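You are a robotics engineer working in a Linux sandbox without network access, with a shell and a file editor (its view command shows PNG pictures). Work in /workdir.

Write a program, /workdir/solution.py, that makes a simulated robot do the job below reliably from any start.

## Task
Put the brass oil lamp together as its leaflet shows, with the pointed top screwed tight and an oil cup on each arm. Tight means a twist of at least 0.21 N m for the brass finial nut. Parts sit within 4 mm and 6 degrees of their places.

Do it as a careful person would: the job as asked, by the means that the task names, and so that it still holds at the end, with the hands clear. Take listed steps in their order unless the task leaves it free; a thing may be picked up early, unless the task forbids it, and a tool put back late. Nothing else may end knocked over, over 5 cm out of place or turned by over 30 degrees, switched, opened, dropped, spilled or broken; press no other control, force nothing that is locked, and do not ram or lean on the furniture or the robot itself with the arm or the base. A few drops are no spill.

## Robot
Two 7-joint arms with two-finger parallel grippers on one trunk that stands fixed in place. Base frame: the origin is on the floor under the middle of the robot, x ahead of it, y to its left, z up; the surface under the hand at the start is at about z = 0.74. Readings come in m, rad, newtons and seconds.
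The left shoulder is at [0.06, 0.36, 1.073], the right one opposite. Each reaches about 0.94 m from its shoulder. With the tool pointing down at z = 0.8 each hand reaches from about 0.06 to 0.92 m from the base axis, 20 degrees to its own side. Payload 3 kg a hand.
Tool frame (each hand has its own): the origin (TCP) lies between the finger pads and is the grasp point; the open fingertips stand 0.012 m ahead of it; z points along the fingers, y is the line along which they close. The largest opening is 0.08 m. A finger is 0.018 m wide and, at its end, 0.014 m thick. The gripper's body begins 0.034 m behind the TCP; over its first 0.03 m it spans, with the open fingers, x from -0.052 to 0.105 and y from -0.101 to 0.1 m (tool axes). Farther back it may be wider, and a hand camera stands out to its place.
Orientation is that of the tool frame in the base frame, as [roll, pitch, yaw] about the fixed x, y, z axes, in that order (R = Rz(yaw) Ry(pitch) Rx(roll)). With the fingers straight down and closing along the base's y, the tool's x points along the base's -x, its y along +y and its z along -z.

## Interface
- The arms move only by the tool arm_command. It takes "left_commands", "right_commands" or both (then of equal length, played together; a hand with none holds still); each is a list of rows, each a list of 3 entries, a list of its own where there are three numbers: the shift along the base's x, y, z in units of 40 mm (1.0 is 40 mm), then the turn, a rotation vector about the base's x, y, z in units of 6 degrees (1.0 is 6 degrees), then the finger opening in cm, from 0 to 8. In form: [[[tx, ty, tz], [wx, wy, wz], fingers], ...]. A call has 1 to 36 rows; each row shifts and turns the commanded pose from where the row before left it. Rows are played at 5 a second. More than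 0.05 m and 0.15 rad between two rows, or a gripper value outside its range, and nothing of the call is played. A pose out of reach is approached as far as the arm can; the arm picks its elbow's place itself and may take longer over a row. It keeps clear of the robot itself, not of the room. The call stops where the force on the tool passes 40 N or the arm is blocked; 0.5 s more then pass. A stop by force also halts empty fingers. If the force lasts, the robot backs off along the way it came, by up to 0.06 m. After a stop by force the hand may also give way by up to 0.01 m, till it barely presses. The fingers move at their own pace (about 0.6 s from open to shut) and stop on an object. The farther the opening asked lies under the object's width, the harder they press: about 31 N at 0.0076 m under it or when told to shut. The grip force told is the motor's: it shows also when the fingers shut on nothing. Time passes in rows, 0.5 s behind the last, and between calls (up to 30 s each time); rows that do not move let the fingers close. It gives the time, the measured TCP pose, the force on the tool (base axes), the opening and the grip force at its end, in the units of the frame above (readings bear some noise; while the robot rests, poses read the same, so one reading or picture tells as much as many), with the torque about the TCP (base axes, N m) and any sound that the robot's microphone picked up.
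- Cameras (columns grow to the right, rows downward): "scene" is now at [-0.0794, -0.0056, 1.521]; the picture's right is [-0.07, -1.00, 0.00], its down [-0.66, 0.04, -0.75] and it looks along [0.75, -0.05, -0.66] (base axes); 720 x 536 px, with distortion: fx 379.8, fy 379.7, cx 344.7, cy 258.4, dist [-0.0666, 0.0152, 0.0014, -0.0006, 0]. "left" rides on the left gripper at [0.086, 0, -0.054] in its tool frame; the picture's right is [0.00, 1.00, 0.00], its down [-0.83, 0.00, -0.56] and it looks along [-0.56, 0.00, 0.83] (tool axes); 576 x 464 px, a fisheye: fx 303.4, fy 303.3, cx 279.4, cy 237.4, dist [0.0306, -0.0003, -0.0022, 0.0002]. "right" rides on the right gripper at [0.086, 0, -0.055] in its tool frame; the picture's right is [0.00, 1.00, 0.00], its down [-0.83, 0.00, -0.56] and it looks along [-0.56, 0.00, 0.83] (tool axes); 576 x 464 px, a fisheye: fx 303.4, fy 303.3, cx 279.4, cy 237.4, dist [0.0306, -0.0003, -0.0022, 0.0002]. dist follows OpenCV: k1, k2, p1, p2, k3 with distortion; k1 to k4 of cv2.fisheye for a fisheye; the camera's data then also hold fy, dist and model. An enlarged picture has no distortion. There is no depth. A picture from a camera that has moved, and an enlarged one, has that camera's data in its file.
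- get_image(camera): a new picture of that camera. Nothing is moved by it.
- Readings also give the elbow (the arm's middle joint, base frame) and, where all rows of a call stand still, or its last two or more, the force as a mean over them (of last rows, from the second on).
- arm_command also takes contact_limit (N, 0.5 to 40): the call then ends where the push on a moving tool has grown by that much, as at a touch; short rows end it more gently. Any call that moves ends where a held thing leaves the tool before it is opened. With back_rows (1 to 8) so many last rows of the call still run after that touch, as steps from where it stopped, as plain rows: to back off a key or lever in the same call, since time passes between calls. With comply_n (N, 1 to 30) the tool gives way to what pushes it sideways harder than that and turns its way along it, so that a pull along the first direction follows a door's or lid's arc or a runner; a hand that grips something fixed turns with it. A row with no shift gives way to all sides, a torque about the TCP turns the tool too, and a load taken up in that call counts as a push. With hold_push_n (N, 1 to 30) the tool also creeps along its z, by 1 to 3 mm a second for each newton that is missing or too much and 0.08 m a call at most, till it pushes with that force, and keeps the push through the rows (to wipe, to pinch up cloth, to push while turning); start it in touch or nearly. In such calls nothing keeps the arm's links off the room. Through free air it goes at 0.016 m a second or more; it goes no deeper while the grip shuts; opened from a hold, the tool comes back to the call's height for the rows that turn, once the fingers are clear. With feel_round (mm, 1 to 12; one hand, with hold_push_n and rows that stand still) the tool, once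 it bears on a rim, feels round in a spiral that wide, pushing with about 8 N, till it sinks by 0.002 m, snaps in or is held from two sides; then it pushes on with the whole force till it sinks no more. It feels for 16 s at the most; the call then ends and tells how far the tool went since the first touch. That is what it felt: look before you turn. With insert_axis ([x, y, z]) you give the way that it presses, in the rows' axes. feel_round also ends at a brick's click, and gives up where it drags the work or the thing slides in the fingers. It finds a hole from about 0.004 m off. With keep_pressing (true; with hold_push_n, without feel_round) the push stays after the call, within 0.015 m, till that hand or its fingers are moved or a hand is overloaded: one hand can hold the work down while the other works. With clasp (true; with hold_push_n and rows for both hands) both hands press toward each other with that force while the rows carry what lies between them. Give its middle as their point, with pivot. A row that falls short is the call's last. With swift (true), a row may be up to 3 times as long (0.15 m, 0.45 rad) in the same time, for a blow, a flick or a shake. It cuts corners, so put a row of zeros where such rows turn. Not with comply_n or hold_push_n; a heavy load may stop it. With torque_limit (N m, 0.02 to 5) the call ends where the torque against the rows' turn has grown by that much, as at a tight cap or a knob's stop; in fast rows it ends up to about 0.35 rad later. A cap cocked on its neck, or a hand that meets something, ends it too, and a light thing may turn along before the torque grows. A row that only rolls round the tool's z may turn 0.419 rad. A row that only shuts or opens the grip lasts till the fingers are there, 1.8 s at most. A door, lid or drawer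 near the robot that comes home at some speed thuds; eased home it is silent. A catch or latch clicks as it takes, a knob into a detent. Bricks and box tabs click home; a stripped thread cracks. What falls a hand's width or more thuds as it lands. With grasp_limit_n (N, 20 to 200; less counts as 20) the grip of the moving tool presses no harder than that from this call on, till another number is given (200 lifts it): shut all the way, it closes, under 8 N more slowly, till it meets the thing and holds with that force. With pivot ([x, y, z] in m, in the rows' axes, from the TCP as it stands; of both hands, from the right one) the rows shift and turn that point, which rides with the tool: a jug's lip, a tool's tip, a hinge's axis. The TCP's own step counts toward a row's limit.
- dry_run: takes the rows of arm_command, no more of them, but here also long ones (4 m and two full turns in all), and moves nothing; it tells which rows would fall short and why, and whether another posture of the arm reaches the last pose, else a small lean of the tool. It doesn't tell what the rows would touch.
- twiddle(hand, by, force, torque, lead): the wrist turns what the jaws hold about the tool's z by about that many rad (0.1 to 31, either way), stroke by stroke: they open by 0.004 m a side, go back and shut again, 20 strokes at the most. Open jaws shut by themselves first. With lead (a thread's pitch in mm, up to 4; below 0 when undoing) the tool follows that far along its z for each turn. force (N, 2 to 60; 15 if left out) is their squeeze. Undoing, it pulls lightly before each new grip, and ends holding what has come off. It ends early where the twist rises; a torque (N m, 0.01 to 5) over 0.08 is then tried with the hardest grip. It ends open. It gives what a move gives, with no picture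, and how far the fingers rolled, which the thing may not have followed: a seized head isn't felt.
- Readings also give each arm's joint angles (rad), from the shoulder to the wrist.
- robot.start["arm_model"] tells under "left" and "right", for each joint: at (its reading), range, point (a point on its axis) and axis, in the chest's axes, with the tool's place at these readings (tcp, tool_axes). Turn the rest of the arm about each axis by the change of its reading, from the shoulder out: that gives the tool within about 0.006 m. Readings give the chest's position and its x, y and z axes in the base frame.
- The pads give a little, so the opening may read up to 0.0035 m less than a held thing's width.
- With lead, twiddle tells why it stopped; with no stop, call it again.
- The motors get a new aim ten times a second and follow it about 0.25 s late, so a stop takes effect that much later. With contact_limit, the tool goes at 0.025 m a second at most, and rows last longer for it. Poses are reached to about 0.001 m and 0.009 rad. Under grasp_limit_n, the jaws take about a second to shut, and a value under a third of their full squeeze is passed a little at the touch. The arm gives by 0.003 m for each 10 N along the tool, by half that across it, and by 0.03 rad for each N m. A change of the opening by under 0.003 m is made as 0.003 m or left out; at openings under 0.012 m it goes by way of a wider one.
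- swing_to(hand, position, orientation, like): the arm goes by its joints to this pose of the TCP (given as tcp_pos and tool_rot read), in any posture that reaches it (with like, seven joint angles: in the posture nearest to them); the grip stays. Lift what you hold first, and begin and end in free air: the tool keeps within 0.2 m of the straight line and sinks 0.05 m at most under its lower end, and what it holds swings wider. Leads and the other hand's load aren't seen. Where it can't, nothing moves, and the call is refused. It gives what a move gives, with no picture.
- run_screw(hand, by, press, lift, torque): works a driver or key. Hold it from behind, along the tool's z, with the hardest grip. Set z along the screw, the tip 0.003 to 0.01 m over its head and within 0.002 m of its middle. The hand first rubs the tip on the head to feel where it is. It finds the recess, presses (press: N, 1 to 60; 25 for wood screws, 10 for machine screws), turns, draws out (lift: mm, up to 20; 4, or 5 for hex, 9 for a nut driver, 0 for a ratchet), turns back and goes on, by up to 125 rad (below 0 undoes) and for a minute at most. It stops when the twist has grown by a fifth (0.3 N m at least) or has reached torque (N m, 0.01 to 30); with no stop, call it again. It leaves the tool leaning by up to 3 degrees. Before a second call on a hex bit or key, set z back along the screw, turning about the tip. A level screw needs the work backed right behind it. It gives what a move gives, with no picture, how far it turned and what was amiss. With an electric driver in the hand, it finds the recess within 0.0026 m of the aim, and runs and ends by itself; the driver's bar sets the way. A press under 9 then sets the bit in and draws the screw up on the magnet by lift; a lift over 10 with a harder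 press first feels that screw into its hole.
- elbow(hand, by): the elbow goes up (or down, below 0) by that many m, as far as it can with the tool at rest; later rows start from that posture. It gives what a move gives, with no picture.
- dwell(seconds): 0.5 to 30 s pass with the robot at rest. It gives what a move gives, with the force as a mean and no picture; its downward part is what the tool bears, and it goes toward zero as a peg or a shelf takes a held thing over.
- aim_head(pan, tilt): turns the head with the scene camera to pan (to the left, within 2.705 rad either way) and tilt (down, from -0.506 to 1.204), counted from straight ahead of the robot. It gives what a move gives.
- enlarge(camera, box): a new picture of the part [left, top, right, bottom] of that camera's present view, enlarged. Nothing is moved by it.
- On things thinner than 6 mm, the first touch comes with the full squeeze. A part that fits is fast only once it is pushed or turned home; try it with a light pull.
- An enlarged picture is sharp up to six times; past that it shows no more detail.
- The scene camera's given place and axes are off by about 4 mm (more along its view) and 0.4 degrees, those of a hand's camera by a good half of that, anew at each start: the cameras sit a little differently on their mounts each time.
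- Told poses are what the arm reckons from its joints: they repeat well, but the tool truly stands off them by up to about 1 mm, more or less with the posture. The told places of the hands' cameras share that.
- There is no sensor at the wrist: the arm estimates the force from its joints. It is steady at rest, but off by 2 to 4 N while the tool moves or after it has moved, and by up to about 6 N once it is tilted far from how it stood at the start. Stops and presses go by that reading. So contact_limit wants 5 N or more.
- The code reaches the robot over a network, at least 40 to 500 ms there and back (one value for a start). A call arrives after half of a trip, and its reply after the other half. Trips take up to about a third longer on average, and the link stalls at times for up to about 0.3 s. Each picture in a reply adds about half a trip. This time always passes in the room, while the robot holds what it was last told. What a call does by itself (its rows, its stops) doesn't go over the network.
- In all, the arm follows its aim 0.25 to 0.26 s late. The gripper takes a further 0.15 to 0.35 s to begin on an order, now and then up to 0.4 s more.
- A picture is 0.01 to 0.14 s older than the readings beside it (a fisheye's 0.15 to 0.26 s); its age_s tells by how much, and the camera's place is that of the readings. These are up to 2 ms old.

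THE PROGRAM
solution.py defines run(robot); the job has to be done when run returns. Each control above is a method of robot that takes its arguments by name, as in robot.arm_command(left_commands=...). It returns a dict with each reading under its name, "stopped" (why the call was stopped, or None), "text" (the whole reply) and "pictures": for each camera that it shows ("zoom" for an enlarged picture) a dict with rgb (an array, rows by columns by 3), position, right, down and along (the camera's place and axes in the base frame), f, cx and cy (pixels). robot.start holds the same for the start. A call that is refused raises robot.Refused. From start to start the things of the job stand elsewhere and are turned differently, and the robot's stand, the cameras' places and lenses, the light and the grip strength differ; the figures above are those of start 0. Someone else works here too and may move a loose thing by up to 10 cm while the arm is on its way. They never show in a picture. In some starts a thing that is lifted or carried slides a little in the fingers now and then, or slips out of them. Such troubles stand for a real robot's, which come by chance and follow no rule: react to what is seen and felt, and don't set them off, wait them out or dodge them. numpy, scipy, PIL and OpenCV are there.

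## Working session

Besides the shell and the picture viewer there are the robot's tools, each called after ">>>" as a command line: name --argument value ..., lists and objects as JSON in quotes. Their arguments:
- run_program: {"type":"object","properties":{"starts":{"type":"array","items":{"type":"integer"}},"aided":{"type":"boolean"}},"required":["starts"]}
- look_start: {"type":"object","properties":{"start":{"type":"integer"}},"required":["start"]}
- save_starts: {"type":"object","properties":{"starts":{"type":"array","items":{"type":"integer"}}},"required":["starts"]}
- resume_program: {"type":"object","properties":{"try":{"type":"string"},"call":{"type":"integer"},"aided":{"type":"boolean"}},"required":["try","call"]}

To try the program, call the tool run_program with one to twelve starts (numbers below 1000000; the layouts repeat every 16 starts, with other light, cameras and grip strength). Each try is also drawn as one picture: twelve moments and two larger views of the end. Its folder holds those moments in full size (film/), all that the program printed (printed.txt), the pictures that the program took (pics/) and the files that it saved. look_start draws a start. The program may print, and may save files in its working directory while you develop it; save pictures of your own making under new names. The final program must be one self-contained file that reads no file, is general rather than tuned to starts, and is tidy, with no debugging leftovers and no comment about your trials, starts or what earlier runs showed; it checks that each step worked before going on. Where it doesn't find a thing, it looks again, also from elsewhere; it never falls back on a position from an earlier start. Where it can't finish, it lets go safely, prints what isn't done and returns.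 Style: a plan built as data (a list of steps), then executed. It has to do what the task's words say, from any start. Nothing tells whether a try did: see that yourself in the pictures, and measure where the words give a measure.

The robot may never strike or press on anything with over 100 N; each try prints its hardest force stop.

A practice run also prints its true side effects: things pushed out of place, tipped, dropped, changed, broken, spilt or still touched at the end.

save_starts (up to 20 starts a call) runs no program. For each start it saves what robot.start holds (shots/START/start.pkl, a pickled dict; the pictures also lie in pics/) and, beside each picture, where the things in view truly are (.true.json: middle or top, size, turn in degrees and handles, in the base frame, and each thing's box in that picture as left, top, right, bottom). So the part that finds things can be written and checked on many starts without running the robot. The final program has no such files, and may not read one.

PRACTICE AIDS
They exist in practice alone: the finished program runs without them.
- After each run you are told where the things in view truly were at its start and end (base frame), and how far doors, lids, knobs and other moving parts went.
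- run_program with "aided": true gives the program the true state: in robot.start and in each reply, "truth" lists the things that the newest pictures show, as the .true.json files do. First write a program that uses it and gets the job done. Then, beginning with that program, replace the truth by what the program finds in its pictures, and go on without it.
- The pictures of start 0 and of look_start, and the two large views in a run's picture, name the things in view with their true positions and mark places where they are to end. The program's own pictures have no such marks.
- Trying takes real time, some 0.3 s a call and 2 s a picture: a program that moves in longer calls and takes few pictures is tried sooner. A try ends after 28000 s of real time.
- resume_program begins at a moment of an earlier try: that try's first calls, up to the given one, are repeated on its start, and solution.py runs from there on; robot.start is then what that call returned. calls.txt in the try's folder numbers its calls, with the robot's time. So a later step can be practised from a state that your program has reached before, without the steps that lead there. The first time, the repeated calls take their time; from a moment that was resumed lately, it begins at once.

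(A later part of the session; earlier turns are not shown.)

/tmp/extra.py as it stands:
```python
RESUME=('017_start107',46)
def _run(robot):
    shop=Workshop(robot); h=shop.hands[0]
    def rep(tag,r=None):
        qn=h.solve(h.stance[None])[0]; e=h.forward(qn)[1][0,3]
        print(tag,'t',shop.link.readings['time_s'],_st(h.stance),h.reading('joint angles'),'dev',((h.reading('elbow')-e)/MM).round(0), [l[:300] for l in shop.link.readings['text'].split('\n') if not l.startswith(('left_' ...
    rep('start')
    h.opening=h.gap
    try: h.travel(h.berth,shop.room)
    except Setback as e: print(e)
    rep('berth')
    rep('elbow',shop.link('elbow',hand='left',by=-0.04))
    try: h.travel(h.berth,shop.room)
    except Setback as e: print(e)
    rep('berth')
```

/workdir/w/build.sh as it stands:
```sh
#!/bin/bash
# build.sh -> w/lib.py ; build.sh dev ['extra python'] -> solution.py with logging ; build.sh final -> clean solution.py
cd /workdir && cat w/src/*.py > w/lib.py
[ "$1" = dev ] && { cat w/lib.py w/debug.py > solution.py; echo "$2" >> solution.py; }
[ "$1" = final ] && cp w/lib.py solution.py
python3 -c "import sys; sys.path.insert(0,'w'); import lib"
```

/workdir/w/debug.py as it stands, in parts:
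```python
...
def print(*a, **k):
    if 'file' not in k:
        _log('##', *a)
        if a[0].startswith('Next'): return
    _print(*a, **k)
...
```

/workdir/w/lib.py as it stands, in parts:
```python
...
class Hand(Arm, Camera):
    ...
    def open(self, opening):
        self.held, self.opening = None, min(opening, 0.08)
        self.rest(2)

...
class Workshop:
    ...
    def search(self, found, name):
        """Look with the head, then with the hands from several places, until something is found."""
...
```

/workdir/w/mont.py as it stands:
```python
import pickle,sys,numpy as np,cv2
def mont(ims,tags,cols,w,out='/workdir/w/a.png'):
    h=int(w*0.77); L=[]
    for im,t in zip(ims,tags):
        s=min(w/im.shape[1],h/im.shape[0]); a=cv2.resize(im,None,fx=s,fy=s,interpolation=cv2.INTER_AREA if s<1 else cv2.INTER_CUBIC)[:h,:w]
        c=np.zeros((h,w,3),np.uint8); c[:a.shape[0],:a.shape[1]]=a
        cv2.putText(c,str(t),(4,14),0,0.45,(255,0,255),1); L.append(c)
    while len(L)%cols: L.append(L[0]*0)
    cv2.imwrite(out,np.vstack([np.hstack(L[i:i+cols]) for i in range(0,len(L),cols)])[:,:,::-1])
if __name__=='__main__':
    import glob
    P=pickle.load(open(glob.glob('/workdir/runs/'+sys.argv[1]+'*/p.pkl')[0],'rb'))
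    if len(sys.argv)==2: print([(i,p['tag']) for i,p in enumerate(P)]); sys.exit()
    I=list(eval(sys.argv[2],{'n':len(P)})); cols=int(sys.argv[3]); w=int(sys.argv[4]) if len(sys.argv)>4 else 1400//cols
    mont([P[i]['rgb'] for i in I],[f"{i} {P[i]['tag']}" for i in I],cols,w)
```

```bash
cd /workdir && sed -i "s/if a\[0\].startswith('Next')/if str(a[0]).startswith('Next')/" w/debug.py && w/build.sh dev "$(cat /tmp/extra.py)"; grep -v "   stopped: stopped in row .* changed by" runs/017_start1/log.txt | sed 's/  */ /g' | awk '/Next: put the bracket/{f=1} f' | grep -v "move . .* q \[" | cut -c1-150 | head -60
```

```text
 276.2 c110 p29 ## Next: put the bracket on the rod.
 276.2 c110 p29 better_stand None
 276.2 c110 p29 PICK bracket right (0.8378 -0.2971 0.7620 y385 t8.0) cost 0.1
 287.6 c113 p30 found bracket [ 0.836 -0.3 ] 0.65; oil cup [ 0.721 -0.319] 0.78
 291.6 c114 p30 move r (0.8297 -0.3029 0.8112 y25 t7.6) off [-0.1 -0.1 -0.3] F [-0.6 0.7 3.5] gap 0.0467
 294.8 c115 p30 move r (0.8355 -0.2995 0.7616 y24 t8.0) off [-0.6 0.4 -0.4] F [-0.9 0.2 3.4] gap 0.0467
 296.4 c116 p30 shut 0.023 30.3 [-0.2 1.1 1.7]
 298.9 c117 p30 move r (0.8354 -0.3246 0.8104 y24 t8.2) off [-0. -0.5 0. ] F [ 1. 1.2 -1.1] gap 0.023
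 298.9 c118 p31 load bracket sup 0.63 padin [-0.1 0.5 22.6] uptilt 8.2 ERR [-1.2 6.2 -0.2] tt 0
 303.3 c121 p32 sight True [ 0.748 -0.066 0.74 ] yaw 0.0 sup 0.60 ERR [-0.5 -0.5 0. ] tt 0
 303.3 c121 p32 load bracket sup 0.59 padin [ 0.1 0.2 22.5] uptilt 8.2 ERR [-1.6 5.7 -0. ] tt 0
 303.3 c121 p32 bearing 0.3
 306.6 c122 p32 move r (0.7475 -0.0653 1.0127 y30 t8.3) off [ 0.1 0. -0.7] F [-1.5 -1.7 1.5] gap 0.023
 307.4 c124 p33 load bracket sup 0.57 padin [ 0.1 0.3 22.3] uptilt 8.1 ERR [-1.3 5.4 0.5] tt 0
 307.4 c124 p33 bearing 3.1
 309.1 c125 p33 move r (0.7489 -0.0605 1.0139 y30 t8.3) off [-0.4 0.6 0.6] F [-0.6 -0.5 0. ] gap 0.023
 309.1 c125 p33 lined up True [ 0.749 -0.061 0.74 ] ERR [1.4 3.7 0. ] tt 0
 311.4 c126 p33 TOUCH r (0.7494 -0.0605 1.0001 y30 t8.1) off [ 0.5 -0. 54.1] F [-1.4 1.8 0.2] gap 0.023
 313.0 c127 p33 move r (0.7491 -0.0609 1.0134 y30 t8.2) off [ 0.2 -0.4 -0.5] F [-1. 1. -1.4] gap 0.023
 315.7 c130 p34 sight True [ 0.748 -0.066 0.74 ] yaw 0.0 sup 0.57 ERR [-0.5 -0.6 0. ] tt 0
 315.7 c130 p34 load bracket sup 0.57 padin [ 0.2 0.3 22.5] uptilt 8.2 ERR [-1.4 5.6 -0.2] tt 0
 315.7 c130 p34 bearing 0.4
 319.0 c131 p34 move r (0.7473 -0.0653 1.0137 y30 t8.1) off [-0.1 -0. 0.3] F [-1. -0.1 -0.1] gap 0.023
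 319.9 c133 p35 load bracket sup 0.56 padin [ 0.1 0.5 22.4] uptilt 8.1 ERR [-1.4 5.4 0.6] tt 0
 319.9 c133 p35 bearing 4.0
 321.4 c134 p35 move r (0.7493 -0.0596 1.0126 y30 t8.2) off [-0.3 0.2 -0.7] F [-0.4 0.7 -0.6] gap 0.023
 321.4 c134 p35 lined up True [ 0.75 -0.06 0.74] ERR [2. 4.9 0. ] tt 0
 323.6 c135 p35 TOUCH r (0.7502 -0.0591 1.0000 y30 t8.0) off [ 0.9 0.5 54. ] F [-1.5 -0.1 0.6] gap 0.023
 325.2 c136 p35 move r (0.7487 -0.0602 1.0124 y30 t8.2) off [-0.6 -0.6 -0.2] F [-2.4 1.7 -1.4] gap 0.023
 327.9 c139 p36 sight True [ 0.747 -0.065 0.74 ] yaw 0.0 sup 0.58 ERR [-0.6 -0.4 0. ] tt 0
 327.9 c139 p36 load bracket sup 0.57 padin [ 0.2 0.1 22.3] uptilt 8.2 ERR [-1.5 6.1 -0. ] tt 0
 327.9 c139 p36 bearing 0.4
 331.2 c140 p36 move r (0.7482 -0.0649 1.0134 y30 t8.4) off [0.7 0.2 0.2] F [-1.2 -1.1 -0.1] gap 0.023
 332.0 c142 p37 load bracket sup 0.58 padin [ 0.1 0.2 22.3] uptilt 8.2 ERR [-1.7 5.9 0.2] tt 0
 332.0 c142 p37 bearing 2.5
 333.5 c143 p37 move r (0.7500 -0.0604 1.0125 y30 t8.4) off [-0.4 0.4 -0.8] F [-1.4 0. 0.1] gap 0.023
 333.5 c143 p37 lined up True [ 0.749 -0.062 0.74 ] ERR [0.8 3. 0. ] tt 0
 335.8 c144 p37 TOUCH r (0.7505 -0.0614 1.0000 y30 t8.3) off [ 0.5 -1. 54. ] F [-1.7 -0.3 0.5] gap 0.023
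 337.4 c145 p37 move r (0.7501 -0.0602 1.0125 y30 t8.3) off [ 0.1 0.2 -0. ] F [-1.1 0.1 -0.1] gap 0.023
 340.1 c148 p38 sight True [ 0.748 -0.065 0.74 ] yaw 0.0 sup 0.57 ERR [-0.4 -0.3 0. ] tt 0
 340.1 c148 p38 load bracket sup 0.57 padin [ 0.1 0.4 22.5] uptilt 8.2 ERR [-1.4 6. 0.5] tt 1
 340.1 c148 p38 bearing 0.5
 343.4 c149 p38 move r (0.7480 -0.0644 1.0136 y30 t8.5) off [0.6 0.6 0.2] F [-0.2 -1.2 0.2] gap 0.023
 344.2 c151 p39 load bracket sup 0.61 padin [-0.1 1. 23.2] uptilt 10.8 ERR [-1.6 6. -0.6] tt 0
 344.2 c151 p39 bearing 2.8
 346.2 c152 p39 move r (0.7468 -0.0628 1.0148 y30 t10.9) off [ 0.3 -0.5 0.5] F [-1.7 1. -1.9] gap 0.023
 346.2 c152 p39 lined up True [ 0.749 -0.062 0.74 ] ERR [1.1 3.4 0. ] tt 0
 348.6 c153 p39 TOUCH r (0.7462 -0.0630 0.9996 y30 t10.9) off [-0.6 -0.2 53.6] F [-0.9 1.7 0.3] gap 0.023
 350.2 c154 p39 move r (0.7472 -0.0625 1.0145 y30 t10.8) off [ 0.4 0.3 -0.3] F [ 0.4 0.3 -1.9] gap 0.023
 352.9 c157 p40 sight True [ 0.748 -0.065 0.74 ] yaw 0.0 sup 0.57 ERR [-0.4 -0.2 0. ] tt 0
 352.9 c157 p40 load bracket sup 0.60 padin [-0.2 0.8 23.2] uptilt 10.8 ERR [-1.1 5.5 -1. ] tt 2
 352.9 c157 p40 bearing 0.3
 356.2 c158 p40 move r (0.7471 -0.0653 1.0140 y30 t11.1) off [ 0.3 -0.1 -0.2] F [-1.2 0. 1.1] gap 0.023
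 357.0 c160 p41 load bracket sup 0.60 padin [-0.4 0.6 23.4] uptilt 10.9 ERR [-1.2 5.7 -0.5] tt 3
 357.0 c160 p41 bearing 1.2
 358.5 c161 p41 move r (0.7462 -0.0616 1.0148 y30 t10.8) off [-0.2 0.5 0.3] F [-0.5 -0.2 2.4] gap 0.023
 358.5 c161 p41 lined up True [ 0.748 -0.064 0.74 ] ERR [0. 1.3 0. ] tt 0
 360.9 c162 p41 TOUCH r (0.7466 -0.0623 1.0001 y30 t11.0) off [ 0.4 -0.7 54.1] F [-1.9 1.6 0.5] gap 0.023
 362.5 c163 p41 move r (0.7459 -0.0615 1.0141 y30 t10.7) off [-0.3 0.1 -0.7] F [-0.8 2.2 -0.8] gap 0.023
 365.2 c166 p42 sight True [ 0.747 -0.065 0.74 ] yaw 0.0 sup 0.58 ERR [-0.7 -0.4 0. ] tt 0
```

>>> resume_program --try "017_start107" --call 186 --aided true

```text
start 107: the program ran to its end; ended at 456 s after 3 calls; force stops 0; side effects: none; picture: runs/020_start107/film.png
truly, at the start (base frame, m): brass lamp foot middle [0.754, 0.064, 0.859], turned 173.0 degrees; brass bell collar middle [0.55, 0.095, 0.753], turned 93.0 degrees; brass drip dish middle [0.918, 0.229, 0.753], turned -106.0 degrees; brass vase stem middle [0.652, 0.179, 0.765], turned -144.0 degrees; copper ball bead middle [0.726, 0.218, 0.753], turned -56.0 degrees; five-armed brass bracket middle [0.739, -0.113, 0.752], turned 3.0 degrees; copper reel stem middle [0.664, 0.296, 0.756], turned -46.0 degrees; brass oil cup middle [0.623, 0.021, 0.758], turned -179.0 degrees; brass oil cup middle [0.638, 0.095, 0.755], turned 12.0 degrees; brass oil cup middle [0.55, 0.003, 0.755], turned -33.0 degrees; brass oil cup middle [0.754, -0.309, 0.755], turned 92.0 degrees; brass oil cup middle [0.543, -0.283, 0.755], turned -67.0 degrees; brass finial nut middle [0.74, 0.428, 0.752], turned -158.0 degrees; drilled cup rail middle [0.626, -0.123, 0.747], turned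 -89.0 degrees
truly, at the end (base frame, m): brass lamp foot middle [0.738, 0.035, 0.859], turned 178.0 degrees; brass bell collar middle [0.738, 0.035, 0.795], turned 70.0 degrees; brass drip dish middle [0.738, 0.035, 0.821], turned 161.0 degrees; brass vase stem middle [0.739, 0.035, 0.859], turned -142.0 degrees; copper ball bead middle [0.738, 0.035, 0.897], turned -69.0 degrees; five-armed brass bracket middle [0.741, 0.041, 0.922], turned -24.0 degrees; copper reel stem middle [0.739, 0.035, 0.95], turned -106.0 degrees; brass oil cup middle [0.623, 0.021, 0.758], turned -179.0 degrees; brass oil cup middle [0.638, 0.095, 0.755], turned 12.0 degrees; brass oil cup middle [0.55, 0.003, 0.755], turned -33.0 degrees; brass oil cup middle [0.754, -0.309, 0.755], turned 92.0 degrees; brass oil cup middle [0.543, -0.283, 0.755], turned -67.0 degrees; brass finial nut middle [0.738, 0.035, 0.999], turned 128.0 degrees; drilled cup rail middle [0.626, -0.123, 0.747], turned -89.0 degrees; oil lamp leaflet middle [0.994, -0.143, 0.873], turned -94.0 degrees
start t 452.5 (0.7380 0.0457 1.0349 y-47 t3.4) [ 2.862 -1.223 -1.625  1.147 -1.234  1.606  0.054] dev [ 76. 108. -99.] ['left hand out of reach, approached as far as the arm can: row 3 (row 3: joint 1 at its end (1 is at the shoulder); short by 0.01 m and 0.0 rad)', "left joints allow a turn about the tool's z of: [3.665, -1.92]"]
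the left hand fell short of its place
berth t 454.0 (0.7381 0.0474 1.0418 y-47 t3.7) [ 2.857 -1.215 -1.62   1.15  -1.234  1.607  0.054] dev [ 76. 109. -99.] ['left hand out of reach, approached as far as the arm can: row 2 (row 2: joint 1 at its end (1 is at the shoulder); short by 0.015 m and 0.0 rad)', "left joints allow a turn about the tool's z of: [3.665, -1.92]"]
elbow t 455.1 (0.7381 0.0474 1.0416 y-47 t3.7) [ 2.855 -1.243 -1.583  1.148 -1.274  1.628  0.061] dev [  78.  109. -104.] ['left hand out of reach, approached as far as the arm can: row 1']
the left hand fell short of its place
berth t 456.2 (0.7391 0.0492 1.0470 y-46 t4.1) [ 2.854 -1.26  -1.546  1.141 -1.3    1.649  0.068] dev [  79.  108. -108.] ['left hand out of reach, approached as far as the arm can: row 2 (row 2: joint 1 at its end (1 is at the shoulder); short by 0.013 m and 0.0 rad)', "left joints allow a turn about the tool's z of: [3.665, -1.92]"]
```

```bash
cd /workdir && cat > w/st.py <<'E'
import re,sys,glob,numpy as np,collections
np.set_printoptions(precision=1,suppress=True,linewidth=200)
D=collections.defaultdict(list)
def err(l):
    m=re.search(r'ERR \[([^]]*)\]',l); return np.array(list(map(float,m.group(1).split())))[:2] if m else np.full(2,np.nan)
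for f in sorted(sum([glob.glob(f'/workdir/runs/{a}_*/log.txt') for a in sys.argv[1:]],[])):
    b=[];s=None
    for l in open(f):
        if ' sight ' in l and not b: s=err(l)
        if ' load ' in l: k=l.split('load')[1].split('sup')[0].strip(); le=err(l)
        if ' bearing ' in l: b.append(l.split()[-1])
        if 'lined up True' in l: D[k].append((f.split('/')[3][4:].replace('start',''),s,err(l),le,b)); 
        if 'lined up' in l: b=[]
for k,v in D.items():
    print(k)
    print('   '+' | '.join('%s s%.1f l%.1f rel%.1f %s'%(n,np.linalg.norm(s),np.linalg.norm(e),np.linalg.norm(e-le),'/'.join(b)) for n,s,e,le,b in v))
E
python3 w/st.py 017; sed -n '/^def rod_bearing/,/^def /p' w/src/30_vision.py
```

```text
bell collar
   1 s0.4 l0.8 rel0.7 -0.4/-0.3 | 102 s1.2 l0.4 rel0.3 0.3/0.7 | 104 s2.6 l1.6 rel0.9 -0.1/-0.7 | 105 s2.5 l2.8 rel3.0 0.2/0.0 | 107 s0.5 l0.4 rel0.2 0.0/-0.1 | 110 s2.1 l1.7 rel0.9 0.4/-0.7 | 12 s1.7 l1.4 rel0.5 0.2/0.0 | 98 s0.9 l0.3 rel1.0 0.5/0.9
drip dish
   1 s0.4 l0.7 rel1.1 0.2/0.5 | 102 s1.6 l0.7 rel0.3 0.2/0.8 | 104 s2.8 l2.8 rel1.8 -0.6/-1.0 | 105 s1.7 l0.9 rel0.2 0.0/0.5 | 107 s1.3 l1.8 rel1.4 0.2/-0.1 | 110 s1.9 l1.8 rel0.7 0.3/-0.4 | 12 s1.1 l1.3 rel1.0 -0.4/-0.5 | 98 s1.7 l0.9 rel0.5 0.5/0.8
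vase stem
   1 s2.3 l2.4 rel1.9 0.2/0.1 | 102 s1.7 l1.0 rel1.1 0.2/0.6 | 104 s1.3 l1.2 rel0.4 -0.3/-0.6 | 105 s2.2 l0.6 rel0.8 1.2/1.7 | 107 s0.8 l0.8 rel1.2 0.2/0.3 | 110 s2.1 l1.9 rel1.5 -0.2/-0.1 | 12 s2.4 l1.7 rel0.6 0.8/0.4 | 98 s2.0 l1.2 rel0.7 0.1/0.6
ball bead
   1 s1.4 l0.9 rel1.0 0.6/0.4 | 102 s1.6 l0.4 rel0.8 0.2/0.9 | 104 s1.2 l0.8 rel1.2 0.5/0.5 | 105 s1.2 l1.0 rel1.4 0.2/0.3 | 107 s0.5 l0.3 rel1.1 0.2/0.4 | 110 s1.9 l1.4 rel1.0 -0.5/-0.3 | 12 s1.5 l1.4 rel0.8 0.2/0.3 | 98 s1.1 l1.3 rel1.5 -0.5/-0.2 | 98 s1.4 l1.6 rel2.2 -0.4/-0.2 | 98 s1.7 l1.6 rel2.1 -0.4/-0.4
bracket
   1 s0.7 l4.0 rel3.2 0.3/3.1 | 1 s0.8 l5.3 rel3.4 0.4/4.0 | 1 s0.7 l3.1 rel3.8 0.4/2.5 | 1 s0.5 l3.6 rel3.7 0.5/2.8 | 1 s0.4 l1.3 rel4.6 0.3/1.2 | 1 s0.8 l6.8 rel4.2 0.3/4.8 | 1 s0.5 l0.8 rel6.6 0.1/None | 102 s1.1 l0.5 rel7.7 0.0/None | 104 s0.4 l0.1 rel5.3 -0.2/None | 105 s1.3 l1.5 rel7.6 0.9/None | 105 s1.3 l1.6 rel7.1 1.0/None | 107 s0.1 l1.3 rel6.1 -0.1/None | 110 s1.6 l1.9 rel7.9 0.3/None | 12 s2.4 l2.6 rel5.8 -0.6/None | 98 s2.2 l2.4 rel7.3 -0.9/-0.4
reel stem
   1 s1.5 l2.0 rel1.6 -0.2/0.1 | 102 s1.1 l0.9 rel1.2 0.3/0.4 | 105 s1.7 l2.0 rel1.7 -0.5/-0.7 | 107 s0.9 l0.9 rel1.1 0.0/0.0 | 110 s1.6 l1.3 rel0.6 0.3/0.2 | 12 s2.3 l1.6 rel1.1 0.1/0.5 | 98 s0.9 l1.2 rel1.2 -0.2/0.1
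finial
   1 s0.2 l0.4 rel0.7 None/0.6 | 102 s0.4 l0.5 rel0.4 None/0.1 | 105 s1.8 l1.4 rel0.7 None/-0.6 | 107 s0.8 l0.9 rel0.2 None/-0.3 | 110 s1.6 l1.5 rel0.6 None/0.5 | 12 s1.6 l2.0 rel1.4 None/0.4 | 98 s0.5 l1.2 rel0.6 None/0.4
def rod_bearing(view, tip, cover):
    """The level direction across the line of sight and the rod's coordinate along it, if seen."""
    across = unit(np.cross(Z, tip - view.eye))
    axis = tip - spread(Z * 0.09, 2 * MM, 2)
    axis = axis[view.shows(view.project(axis)) & ~(cover + view.cover).blocks(axis, view.eye)]
    if len(axis) < 8:
        return None
    offsets = np.arange(-110, 111) * 0.1 * MM
    colours = sample(view.rgb, view.project(axis[:, None] + offsets[:, None] * across))
    change = length(colours[:, 8:] - colours[:, :-8]) / (colours.mean((1, 2))[:, None] + 0.1)
    edge, width = np.sqrt(change).mean(0), round(2 * ROD.radius / (0.1 * MM))
    best = np.argmax(edge[width:] * edge[:-width])
    if np.sqrt(edge[best] * edge[best + width]) < 1.3 * np.median(edge):
        return None
    return across[:2], across @ tip + offsets[best + 4 + width // 2]


# ------------------------------------------------------------------ finding things on the table

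def materials(view):
```

```bash
cd /workdir && grep -v "   stopped: stopped in row .* changed by" runs/017_start1/log.txt | sed 's/  */ /g' | awk '/Next: put oil cup 1/{f=1} f' | grep -v "move . .* q \[" | grep -v "found\|shut" | sed -E 's/F \[[^]]*\] //' | cut -c1-130 | head -120
```

```text
 820.2 c294 p73 ## Next: put oil cup 1 on its arm.
 820.2 c294 p73 PICK oil cup right (0.7243 -0.1702 0.7639 y45 t24.0) cost 1.1
 836.2 c297 p74 move r (0.7095 -0.1851 0.8092 y45 t24.1) off [-0.3 1. 0.7] gap 0.062
 839.5 c298 p74 move r (0.7238 -0.1719 0.7618 y45 t24.1) off [-0.4 -0.2 -1.1] gap 0.062
 843.6 c300 p74 move r (0.6987 -0.1724 0.8100 y45 t24.1) off [-0.1 -0.4 -0.1] gap 0.0408
 843.6 c301 p75 load oil cup sup 0.63 padin [-2.1 -1.4 23.3] uptilt 24.1 ERR [ 0.7 1. -1.3] tt 0
 848.3 c304 p76 sight True [ 0.747 -0.066 0.74 ] yaw -10.3 sup 0.56 ERR [-0.9 -0.6 0. ] tt 0
 848.3 c304 p76 load oil cup sup 0.71 padin [-1.5 -1.4 23.8] uptilt 24.1 ERR [ 0.5 0.2 -1.2] tt 0
 850.8 c305 p76 move r (0.6895 -0.0936 0.9587 y30 t24.2) off [ 0. -0.2 -0.2] gap 0.0407
 854.1 c306 p76 TOUCH r (0.6898 -0.0933 0.9328 y30 t23.8) off [0.4 0.1 1.9] gap 0.0406
 857.9 c308 p76 move r (0.6671 -0.1064 0.9926 y30 t23.8) off [-0. 0.1 0.3] gap 0.0526
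 857.9 c309 p77 evidence oil cup 0.77 ERR [-0.7 0.5 0. ] tt 0
 857.9 c309 p77 ## Next: put oil cup 2 on its arm.
 857.9 c309 p77 PICK oil cup right (0.7215 -0.3160 0.7641 y15 t-16.0) cost 0.0
 868.4 c312 p78 move r (0.7346 -0.3140 0.8109 y15 t-15.9) off [0.4 0.5 0.1] gap 0.0616
 871.6 c313 p78 move r (0.7220 -0.3176 0.7635 y15 t-16.0) off [1.1 0.4 0.7] gap 0.0616
 875.6 c315 p78 move r (0.7213 -0.3428 0.8116 y15 t-16.0) off [-0.7 -0.2 0. ] gap 0.0411
 875.6 c316 p79 load oil cup sup 0.78 padin [ 1. 0.5 24.6] uptilt -16.0 ERR [ 0.3 -0.3 -1. ] tt 0
 884.7 c319 p80 sight True [ 0.748 -0.066 0.74 ] yaw -10.2 sup 0.67 ERR [ 0.3 -0.6 0. ] tt 0
 884.7 c319 p80 load oil cup sup 0.78 padin [ 1.1 0.8 24.6] uptilt -15.9 ERR [ 0.7 -0.4 -1.2] tt 0
 887.4 c320 p80 move r (0.7051 -0.0199 0.9598 y90 t-15.8) off [ 0.1 -0.3 0.3] gap 0.0411
 890.8 c321 p80 TOUCH r (0.7052 -0.0196 0.9342 y90 t-16.0) off [ 0.2 -0. 2.7] gap 0.0411
 894.6 c323 p80 move r (0.7050 -0.0014 0.9959 y90 t-16.0) off [-0.2 0.3 -0.8] gap 0.053
 894.6 c324 p81 evidence oil cup 0.74 ERR [0.4 0.1 0. ] tt 0
 894.6 c324 p81 ## Next: put oil cup 3 on its arm.
 894.6 c324 p81 PICK oil cup right (0.5733 0.0277 0.7630 y45 t24.0) cost 0.0
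 909.3 c327 p82 move r (0.5581 0.0133 0.8079 y45 t24.2) off [-0.6 -0.2 -0.4] gap 0.0621
 912.5 c328 p82 move r (0.5730 0.0279 0.7629 y45 t23.6) off [-0.1 0.1 0.3] gap 0.0621
 916.5 c330 p82 move r (0.5979 0.0279 0.8104 y45 t23.6) off [-0.1 0.1 -0.5] gap 0.0406
 916.5 c331 p83 load oil cup sup 0.83 padin [-0.6 -0.3 24. ] uptilt 23.7 ERR [ 0.4 0.2 -1.7] tt 0
 923.7 c334 p84 sight True [ 0.748 -0.067 0.74 ] yaw -10.2 sup 0.48 ERR [ 0.3 -1.5 0. ] tt 0
 923.7 c334 p84 load oil cup sup 0.63 padin [-1.8 -2.1 23.7] uptilt 23.7 ERR [-1.2 2.3 -1.7] tt 0
 926.9 c335 p84 move r (0.7575 -0.1298 0.9587 y105 t23.7) off [-0.1 0.7 -0.1] gap 0.0406
 929.4 c336 p84 TOUCH r (0.7578 -0.1311 0.9445 y105 t23.7) off [ 0.2 -0.6 13.7] gap 0.0406
 931.0 c337 p84 move r (0.7572 -0.1300 0.9588 y105 t23.7) off [-0.4 0.5 0. ] gap 0.0406
 933.0 c340 p85 sight True [ 0.749 -0.067 0.74 ] yaw -10.2 sup 0.47 ERR [ 0.5 -1.7 0. ] tt 0
 933.0 c340 p85 load oil cup sup 0.65 padin [-2.6 -2.7 24.1] uptilt 24.0 ERR [-1.5 3.3 -2. ] tt 0
 936.3 c341 p85 move r (0.7585 -0.1314 0.9588 y105 t23.7) off [ 0.6 0.4 -0.4] gap 0.0406
 938.7 c342 p85 TOUCH r (0.7578 -0.1311 0.9444 y105 t24.2) off [-0.1 0.7 13.2] gap 0.0406
 940.3 c343 p85 move r (0.7577 -0.1319 0.9594 y105 t24.3) off [-0.2 -0.1 0.2] gap 0.0406
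 942.3 c346 p86 sight True [ 0.748 -0.067 0.74 ] yaw -10.1 sup 0.46 ERR [ 0.3 -1.8 0. ] tt 0
 942.3 c346 p86 load oil cup sup 0.65 padin [-3.4 -3.7 24.3] uptilt 23.8 ERR [-1.6 4.4 -2.3] tt 0
 945.5 c347 p86 move r (0.7573 -0.1306 0.9596 y105 t23.7) off [-0.4 0.4 0.3] gap 0.0406
 947.9 c348 p86 TOUCH r (0.7579 -0.1309 0.9446 y105 t23.7) off [ 0.2 0.1 13.3] gap 0.0406
 949.5 c349 p86 move r (0.7573 -0.1304 0.9592 y105 t24.2) off [-0.4 0.6 -0.1] gap 0.0406
 951.5 c352 p87 sight True [ 0.748 -0.067 0.74 ] yaw -10.1 sup 0.47 ERR [ 0.3 -1.5 0. ] tt 0
 951.5 c352 p87 load oil cup sup 0.63 padin [-4.4 -5.1 24.6] uptilt 23.8 ERR [-2.2 5.9 -1.5] tt 0
 954.7 c353 p87 move r (0.7604 -0.1361 0.9603 y105 t23.7) off [1. 0.1 0.7] gap 0.0406
 957.2 c354 p87 TOUCH r (0.7594 -0.1363 0.9444 y105 t23.8) off [-0.1 -0.1 12.8] gap 0.0406
 958.8 c355 p87 move r (0.7590 -0.1358 0.9594 y105 t24.1) off [-0.4 0.4 -0.2] gap 0.0406
 960.8 c358 p88 sight True [ 0.749 -0.067 0.74 ] yaw -10.2 sup 0.47 ERR [ 0.6 -1.5 0. ] tt 0
 960.8 c358 p88 load oil cup sup 0.66 padin [-4. -4.8 24.4] uptilt 23.9 ERR [-2.1 6.3 -1.9] tt 0
 963.5 c359 p88 move r (0.7568 -0.1345 0.9591 y105 t23.7) off [-0.3 -0.2 -0.4] gap 0.0406
 966.0 c360 p88 TOUCH r (0.7571 -0.1350 0.9446 y105 t23.7) off [-0. -0.7 13.1] gap 0.0406
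 967.6 c361 p88 move r (0.7571 -0.1342 0.9593 y105 t24.1) off [-0. 0.1 -0.1] gap 0.0406
 969.6 c364 p89 sight True [ 0.748 -0.067 0.74 ] yaw -10.2 sup 0.46 ERR [ 0.3 -1.7 0. ] tt 0
 969.6 c364 p89 load oil cup sup 0.60 padin [-3.8 -5.1 24.3] uptilt 23.9 ERR [-2.6 6.2 -1.8] tt 0
 972.8 c365 p89 move r (0.7610 -0.1340 0.9598 y105 t24.1) off [-0.1 -0.5 0.4] gap 0.0406
 975.3 c366 p89 TOUCH r (0.7611 -0.1334 0.9446 y105 t23.7) off [-0. 0.1 13.2] gap 0.0406
 977.0 c367 p89 move r (0.7607 -0.1332 0.9595 y105 t23.7) off [-0.4 0.3 0.1] gap 0.0406
 977.0 c367 p89 ## Setback: the cup does not go into its socket.
 977.0 c367 p89 STAND_BACK 
 977.0 c367 p89 SET_DOWN 
 991.8 c370 p89 move r (0.5878 0.0625 0.7640 y60 t23.7) off [ 0.3 0. -0.4] gap 0.0406
 995.8 c372 p89 move r (0.5748 0.0399 0.8240 y60 t23.7) off [-0. 0.1 0.5] gap 0.0796
1002.8 c374 p90 SURVEY 
1003.9 c377 p92 sight True [ 0.747 -0.065 0.74 ] yaw -9.8 sup 0.60 ERR [-1.2 0.4 0. ] tt 0
1003.9 c377 p92 evidence oil cup 0.07 ERR [102.9 -54.2 0. ] tt 0
1003.9 c377 p92 evidence oil cup 0.04 ERR [70.7 11.2 0. ] tt 0
1003.9 c377 p92 evidence oil cup 0.80 ERR [-1.4 0.9 0. ] tt 0
1003.9 c377 p92 evidence oil cup 0.82 ERR [-0.9 1. 0. ] tt 0
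1003.9 c377 p92 evidence oil cup 0.14 ERR [ 63.6 -33. 0. ] tt 0
1003.9 c379 p94 ## Next: put oil cup 3 on its arm.
1003.9 c379 p94 PICK oil cup right (0.5872 0.0619 0.7639 y45 t24.0) cost 0.0
1020.7 c382 p95 move r (0.5741 0.0481 0.8091 y45 t23.9) off [-0.2 -0.3 0.8] gap 0.0616
1023.9 c383 p95 move r (0.5889 0.0623 0.7625 y45 t24.2) off [ 0.2 -0.4 -0.1] gap 0.0616
1027.9 c385 p95 move r (0.6012 0.0413 0.8104 y45 t24.5) off [-0.3 0.7 -0.2] gap 0.0412
1027.9 c386 p96 load oil cup sup 0.83 padin [-1. -1.2 24. ] uptilt 24.3 ERR [ 1.3 1.5 -1.7] tt 1
1036.3 c389 p97 sight True [ 0.749 -0.066 0.74 ] yaw -10.1 sup 0.46 ERR [ 0.5 -1.4 0. ] tt 0
1036.3 c389 p97 load oil cup sup 0.68 padin [-1.3 -0.9 23.8] uptilt 24.5 ERR [-0.4 1.6 -1.6] tt 0
1039.0 c390 p97 move r (0.7582 -0.1287 0.9590 y120 t24.3) off [0.4 0.5 0.2] gap 0.0412
1041.6 c391 p97 TOUCH r (0.7572 -0.1279 0.9415 y120 t24.3) off [-0.6 1.3 10.7] gap 0.0412
1043.2 c392 p97 move r (0.7592 -0.1298 0.9591 y120 t24.4) off [ 1.4 -0.6 0.3] gap 0.0412
1045.2 c395 p98 sight True [ 0.749 -0.066 0.74 ] yaw -10.1 sup 0.47 ERR [ 0.6 -1.2 0. ] tt 0
1045.2 c395 p98 load oil cup sup 0.69 padin [-1. -0.3 23.8] uptilt 22.2 ERR [-0.5 1.3 -1.3] tt 3
1047.8 c396 p98 move r (0.7577 -0.1287 0.9584 y120 t21.9) off [ 0.4 -0.2 -0.4] gap 0.0412
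1051.3 c397 p98 TOUCH r (0.7569 -0.1279 0.9330 y120 t22.4) off [-0.5 0.6 2.3] gap 0.0412
1055.1 c399 p98 move r (0.7692 -0.1496 0.9933 y120 t22.4) off [-0. -0.2 0.2] gap 0.0532
1055.1 c400 p99 evidence oil cup 0.69 ERR [ 1.2 -0.6 0. ] tt 0
1055.1 c400 p99 ## Next: put oil cup 4 on its arm.
1055.1 c400 p99 PICK oil cup right (0.6304 -0.4575 0.7639 y60 t-16.0) cost 0.1
1063.6 c403 p100 move r (0.6363 -0.4466 0.8099 y60 t-16.0) off [ 0.7 0.2 -0.3] gap 0.0621
1066.8 c404 p100 move r (0.6290 -0.4580 0.7618 y60 t-16.4) off [ 0.3 0.7 -0.3] gap 0.0621
1071.1 c406 p100 move r (0.6537 -0.4585 0.8097 y60 t-16.4) off [-0.3 -0.4 -0.1] gap 0.0412
1071.1 c407 p101 load oil cup sup 0.73 padin [ 0.3 0.8 23.1] uptilt -16.4 ERR [ 0.4 -0.3 -1.3] tt 0
1081.8 c410 p102 sight True [ 0.749 -0.065 0.74 ] yaw -10.1 sup 0.64 ERR [ 0.5 -0.4 0. ] tt 0
1081.8 c410 p102 load oil cup sup 0.72 padin [ 0.2 1. 22.6] uptilt -16.3 ERR [-0.3 0.4 -1.5] tt 0
1084.4 c411 p102 move r (0.7764 -0.0098 0.9579 y120 t-16.2) off [-0.4 0.3 0.3] gap 0.0412
1087.6 c412 p102 TOUCH r (0.7766 -0.0103 0.9324 y120 t-16.2) off [-0.2 -0.2 2.8] gap 0.041
1091.2 c414 p102 move r (0.7673 0.0059 0.9943 y120 t-16.2) off [-0.2 0.4 -0.5] gap 0.0529
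1091.2 c415 p103 evidence oil cup 0.71 ERR [-0.3 0.3 0. ] tt 0
1091.2 c415 p103 ## Next: put oil cup 5 on its arm.
1091.2 c415 p103 better_stand None
1091.2 c415 p103 PICK oil cup right (0.5467 -0.1984 0.7639 y15 t-16.0) cost 0.1
1106.4 c419 p104 move r (0.5594 -0.1956 0.8108 y15 t-15.9) off [ 0.4 -0.3 0.1] gap 0.0619
1109.6 c420 p104 move r (0.5460 -0.1986 0.7628 y15 t-16.0) off [0.4 0.2 0.2] gap 0.0619
1113.6 c422 p104 move r (0.5705 -0.1988 0.8106 y15 t-16.0) off [-0.5 -0.2 -0.2] gap 0.0406
1113.6 c423 p105 load oil cup sup 0.74 padin [-0.1 0.5 23.6] uptilt -16.0 ERR [-0.4 -0.4 -1. ] tt 0
1113.6 c423 p105 SET_DOWN 
1121.2 c425 p105 move r (0.5874 0.0630 0.7631 y60 t-15.9) off [-0.1 0.5 -0.5] gap 0.0406
1125.2 c427 p105 move r (0.5963 0.0789 0.8257 y60 t-15.9) off [-1. 0.3 -0.1] gap 0.0796
1125.2 c428 p106 better_stand [0.713 0.037 0.74 ]
1125.2 c428 p106 MOVE_LAMP 
1134.1 c430 p107 sight True [ 0.747 -0.066 0.74 ] yaw -10.3 sup 0.68 ERR [-0.7 -0.9 0. ] tt 0
1136.8 c431 p107 move r (0.7467 -0.0660 1.0345 y15 t0.3) off [-0.5 -0.1 0.5] gap 0.0646
1140.0 c432 p107 move r (0.7469 -0.0664 0.9836 y15 t0.2) off [-0.3 -0.5 -0.4] gap 0.0646
1146.7 c434 p107 move r (0.7163 0.0312 0.9943 y15 t0.7) off [ 3.8 -6.3 5.3] gap 0.0303
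1148.8 c435 p107 TOUCH r (0.7157 0.0354 0.9943 y14 t0.8) off [ 3.2 -2.1 10.3] gap 0.0308
1153.0 c437 p107 TXT heard: thud
1153.0 c437 p107 move r (0.7127 0.0387 1.0574 y15 t0.7) off [-3.3 6.3 -3.1] gap 0.066
```

```bash
cd /workdir && grep -v "   stopped: stopped in row .* changed by" runs/017_start1/log.txt | sed 's/  */ /g' | awk '/^1140.0/{f=1} f' | grep -v "move . .* q \[" | cut -c1-140 | head -24; python3 w/mont.py 017_start1 '84,88,107,108' 2
```

```text
1140.0 c432 p107 move r (0.7469 -0.0664 0.9836 y15 t0.2) off [-0.3 -0.5 -0.4] F [-1.6 -1.4 2.6] gap 0.0646
1141.9 c433 p107 shut 0.0289 30.3 [-2. 1.6 2. ]
1146.7 c434 p107 move r (0.7163 0.0312 0.9943 y15 t0.7) off [ 3.8 -6.3 5.3] F [ 2.7 -7.2 10.2] gap 0.0303
1148.8 c435 p107 TOUCH r (0.7157 0.0354 0.9943 y14 t0.8) off [ 3.2 -2.1 10.3] F [ 1. -3.1 1.8] gap 0.0308
1153.0 c437 p107 TXT heard: thud
1153.0 c437 p107 move r (0.7127 0.0387 1.0574 y15 t0.7) off [-3.3 6.3 -3.1] F [-0.7 -1.3 1.4] gap 0.066
1153.0 c438 p108 sight True [ 0.762 -0.074 0.74 ] yaw -143.4 sup 0.64 ERR [-0.6 -0.2 0. ] tt 0
1153.0 c438 p108 PICK oil cup right (0.5886 0.0627 0.7621 y60 t16.0) cost 0.0
1177.5 c440 p109 found oil cup [0.588 0.063] 0.70
1180.2 c441 p109 move r (0.5817 0.0511 0.8109 y60 t16.1) off [ 0.2 0.3 -0.1] F [-0.6 -1.3 2.8] gap 0.062
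1183.4 c442 p109 move r (0.5889 0.0635 0.7634 y60 t16.3) off [0.6 0.8 0.5] F [ 0. -1.2 2.3] gap 0.062
1185.0 c443 p109 shut 0.0402 29.8 [-0.1 -1.2 2.2]
1187.4 c444 p109 move r (0.6100 0.0758 0.8110 y60 t16.3) off [-0.6 -0.1 -0.5] F [-1.2 -0.9 0.4] gap 0.0402
1187.4 c445 p110 load oil cup sup 0.88 padin [-0.2 0.6 24.9] uptilt 16.3 ERR [ 0.2 0.3 -1.9] tt 0
1192.5 c448 p111 sight True [ 0.762 -0.075 0.74 ] yaw -143.4 sup 0.45 ERR [-0.6 -0.7 0. ] tt 0
1192.5 c448 p111 load oil cup sup 0.68 padin [ 0.1 0.8 24.7] uptilt 16.9 ERR [ 0.2 -0.6 -1.5] tt 1
1195.3 c449 p111 move r (0.7136 -0.1114 0.9596 y30 t17.0) off [ 0.4 -0.2 -0.1] F [-3.3 -0.2 3.4] gap 0.0402
1198.8 c450 p111 TOUCH r (0.7137 -0.1115 0.9338 y30 t17.0) off [ 0.5 -0.3 2.1] F [-0.9 0.4 5.7] gap 0.0402
1202.4 c452 p111 move r (0.6975 -0.1209 0.9964 y30 t17.0) off [0.4 0. 0.4] F [-1. -0.1 1.8] gap 0.0523
1202.4 c453 p112 evidence oil cup 0.71 ERR [-0.4 -0.6 0. ] tt 0
1202.4 c453 p112 ## Next: stand back and check the lamp.
1202.4 c453 p112 SURVEY 
1208.2 c457 p114 sight True [ 0.762 -0.073 0.74 ] yaw -143.2 sup 0.51 ERR [-1.3 0.8 0. ] tt 0
1208.2 c457 p114 evidence oil cup 0.79 ERR [-0.9 0.7 0. ] tt 0Traceback (most recent call last):
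  File "/workdir/w/mont.py", line 15, in <module>
    mont([P[i]['rgb'] for i in I],[f"{i} {P[i]['tag']}" for i in I],cols,w)
          ~^^^
IndexError: list index out of range
```

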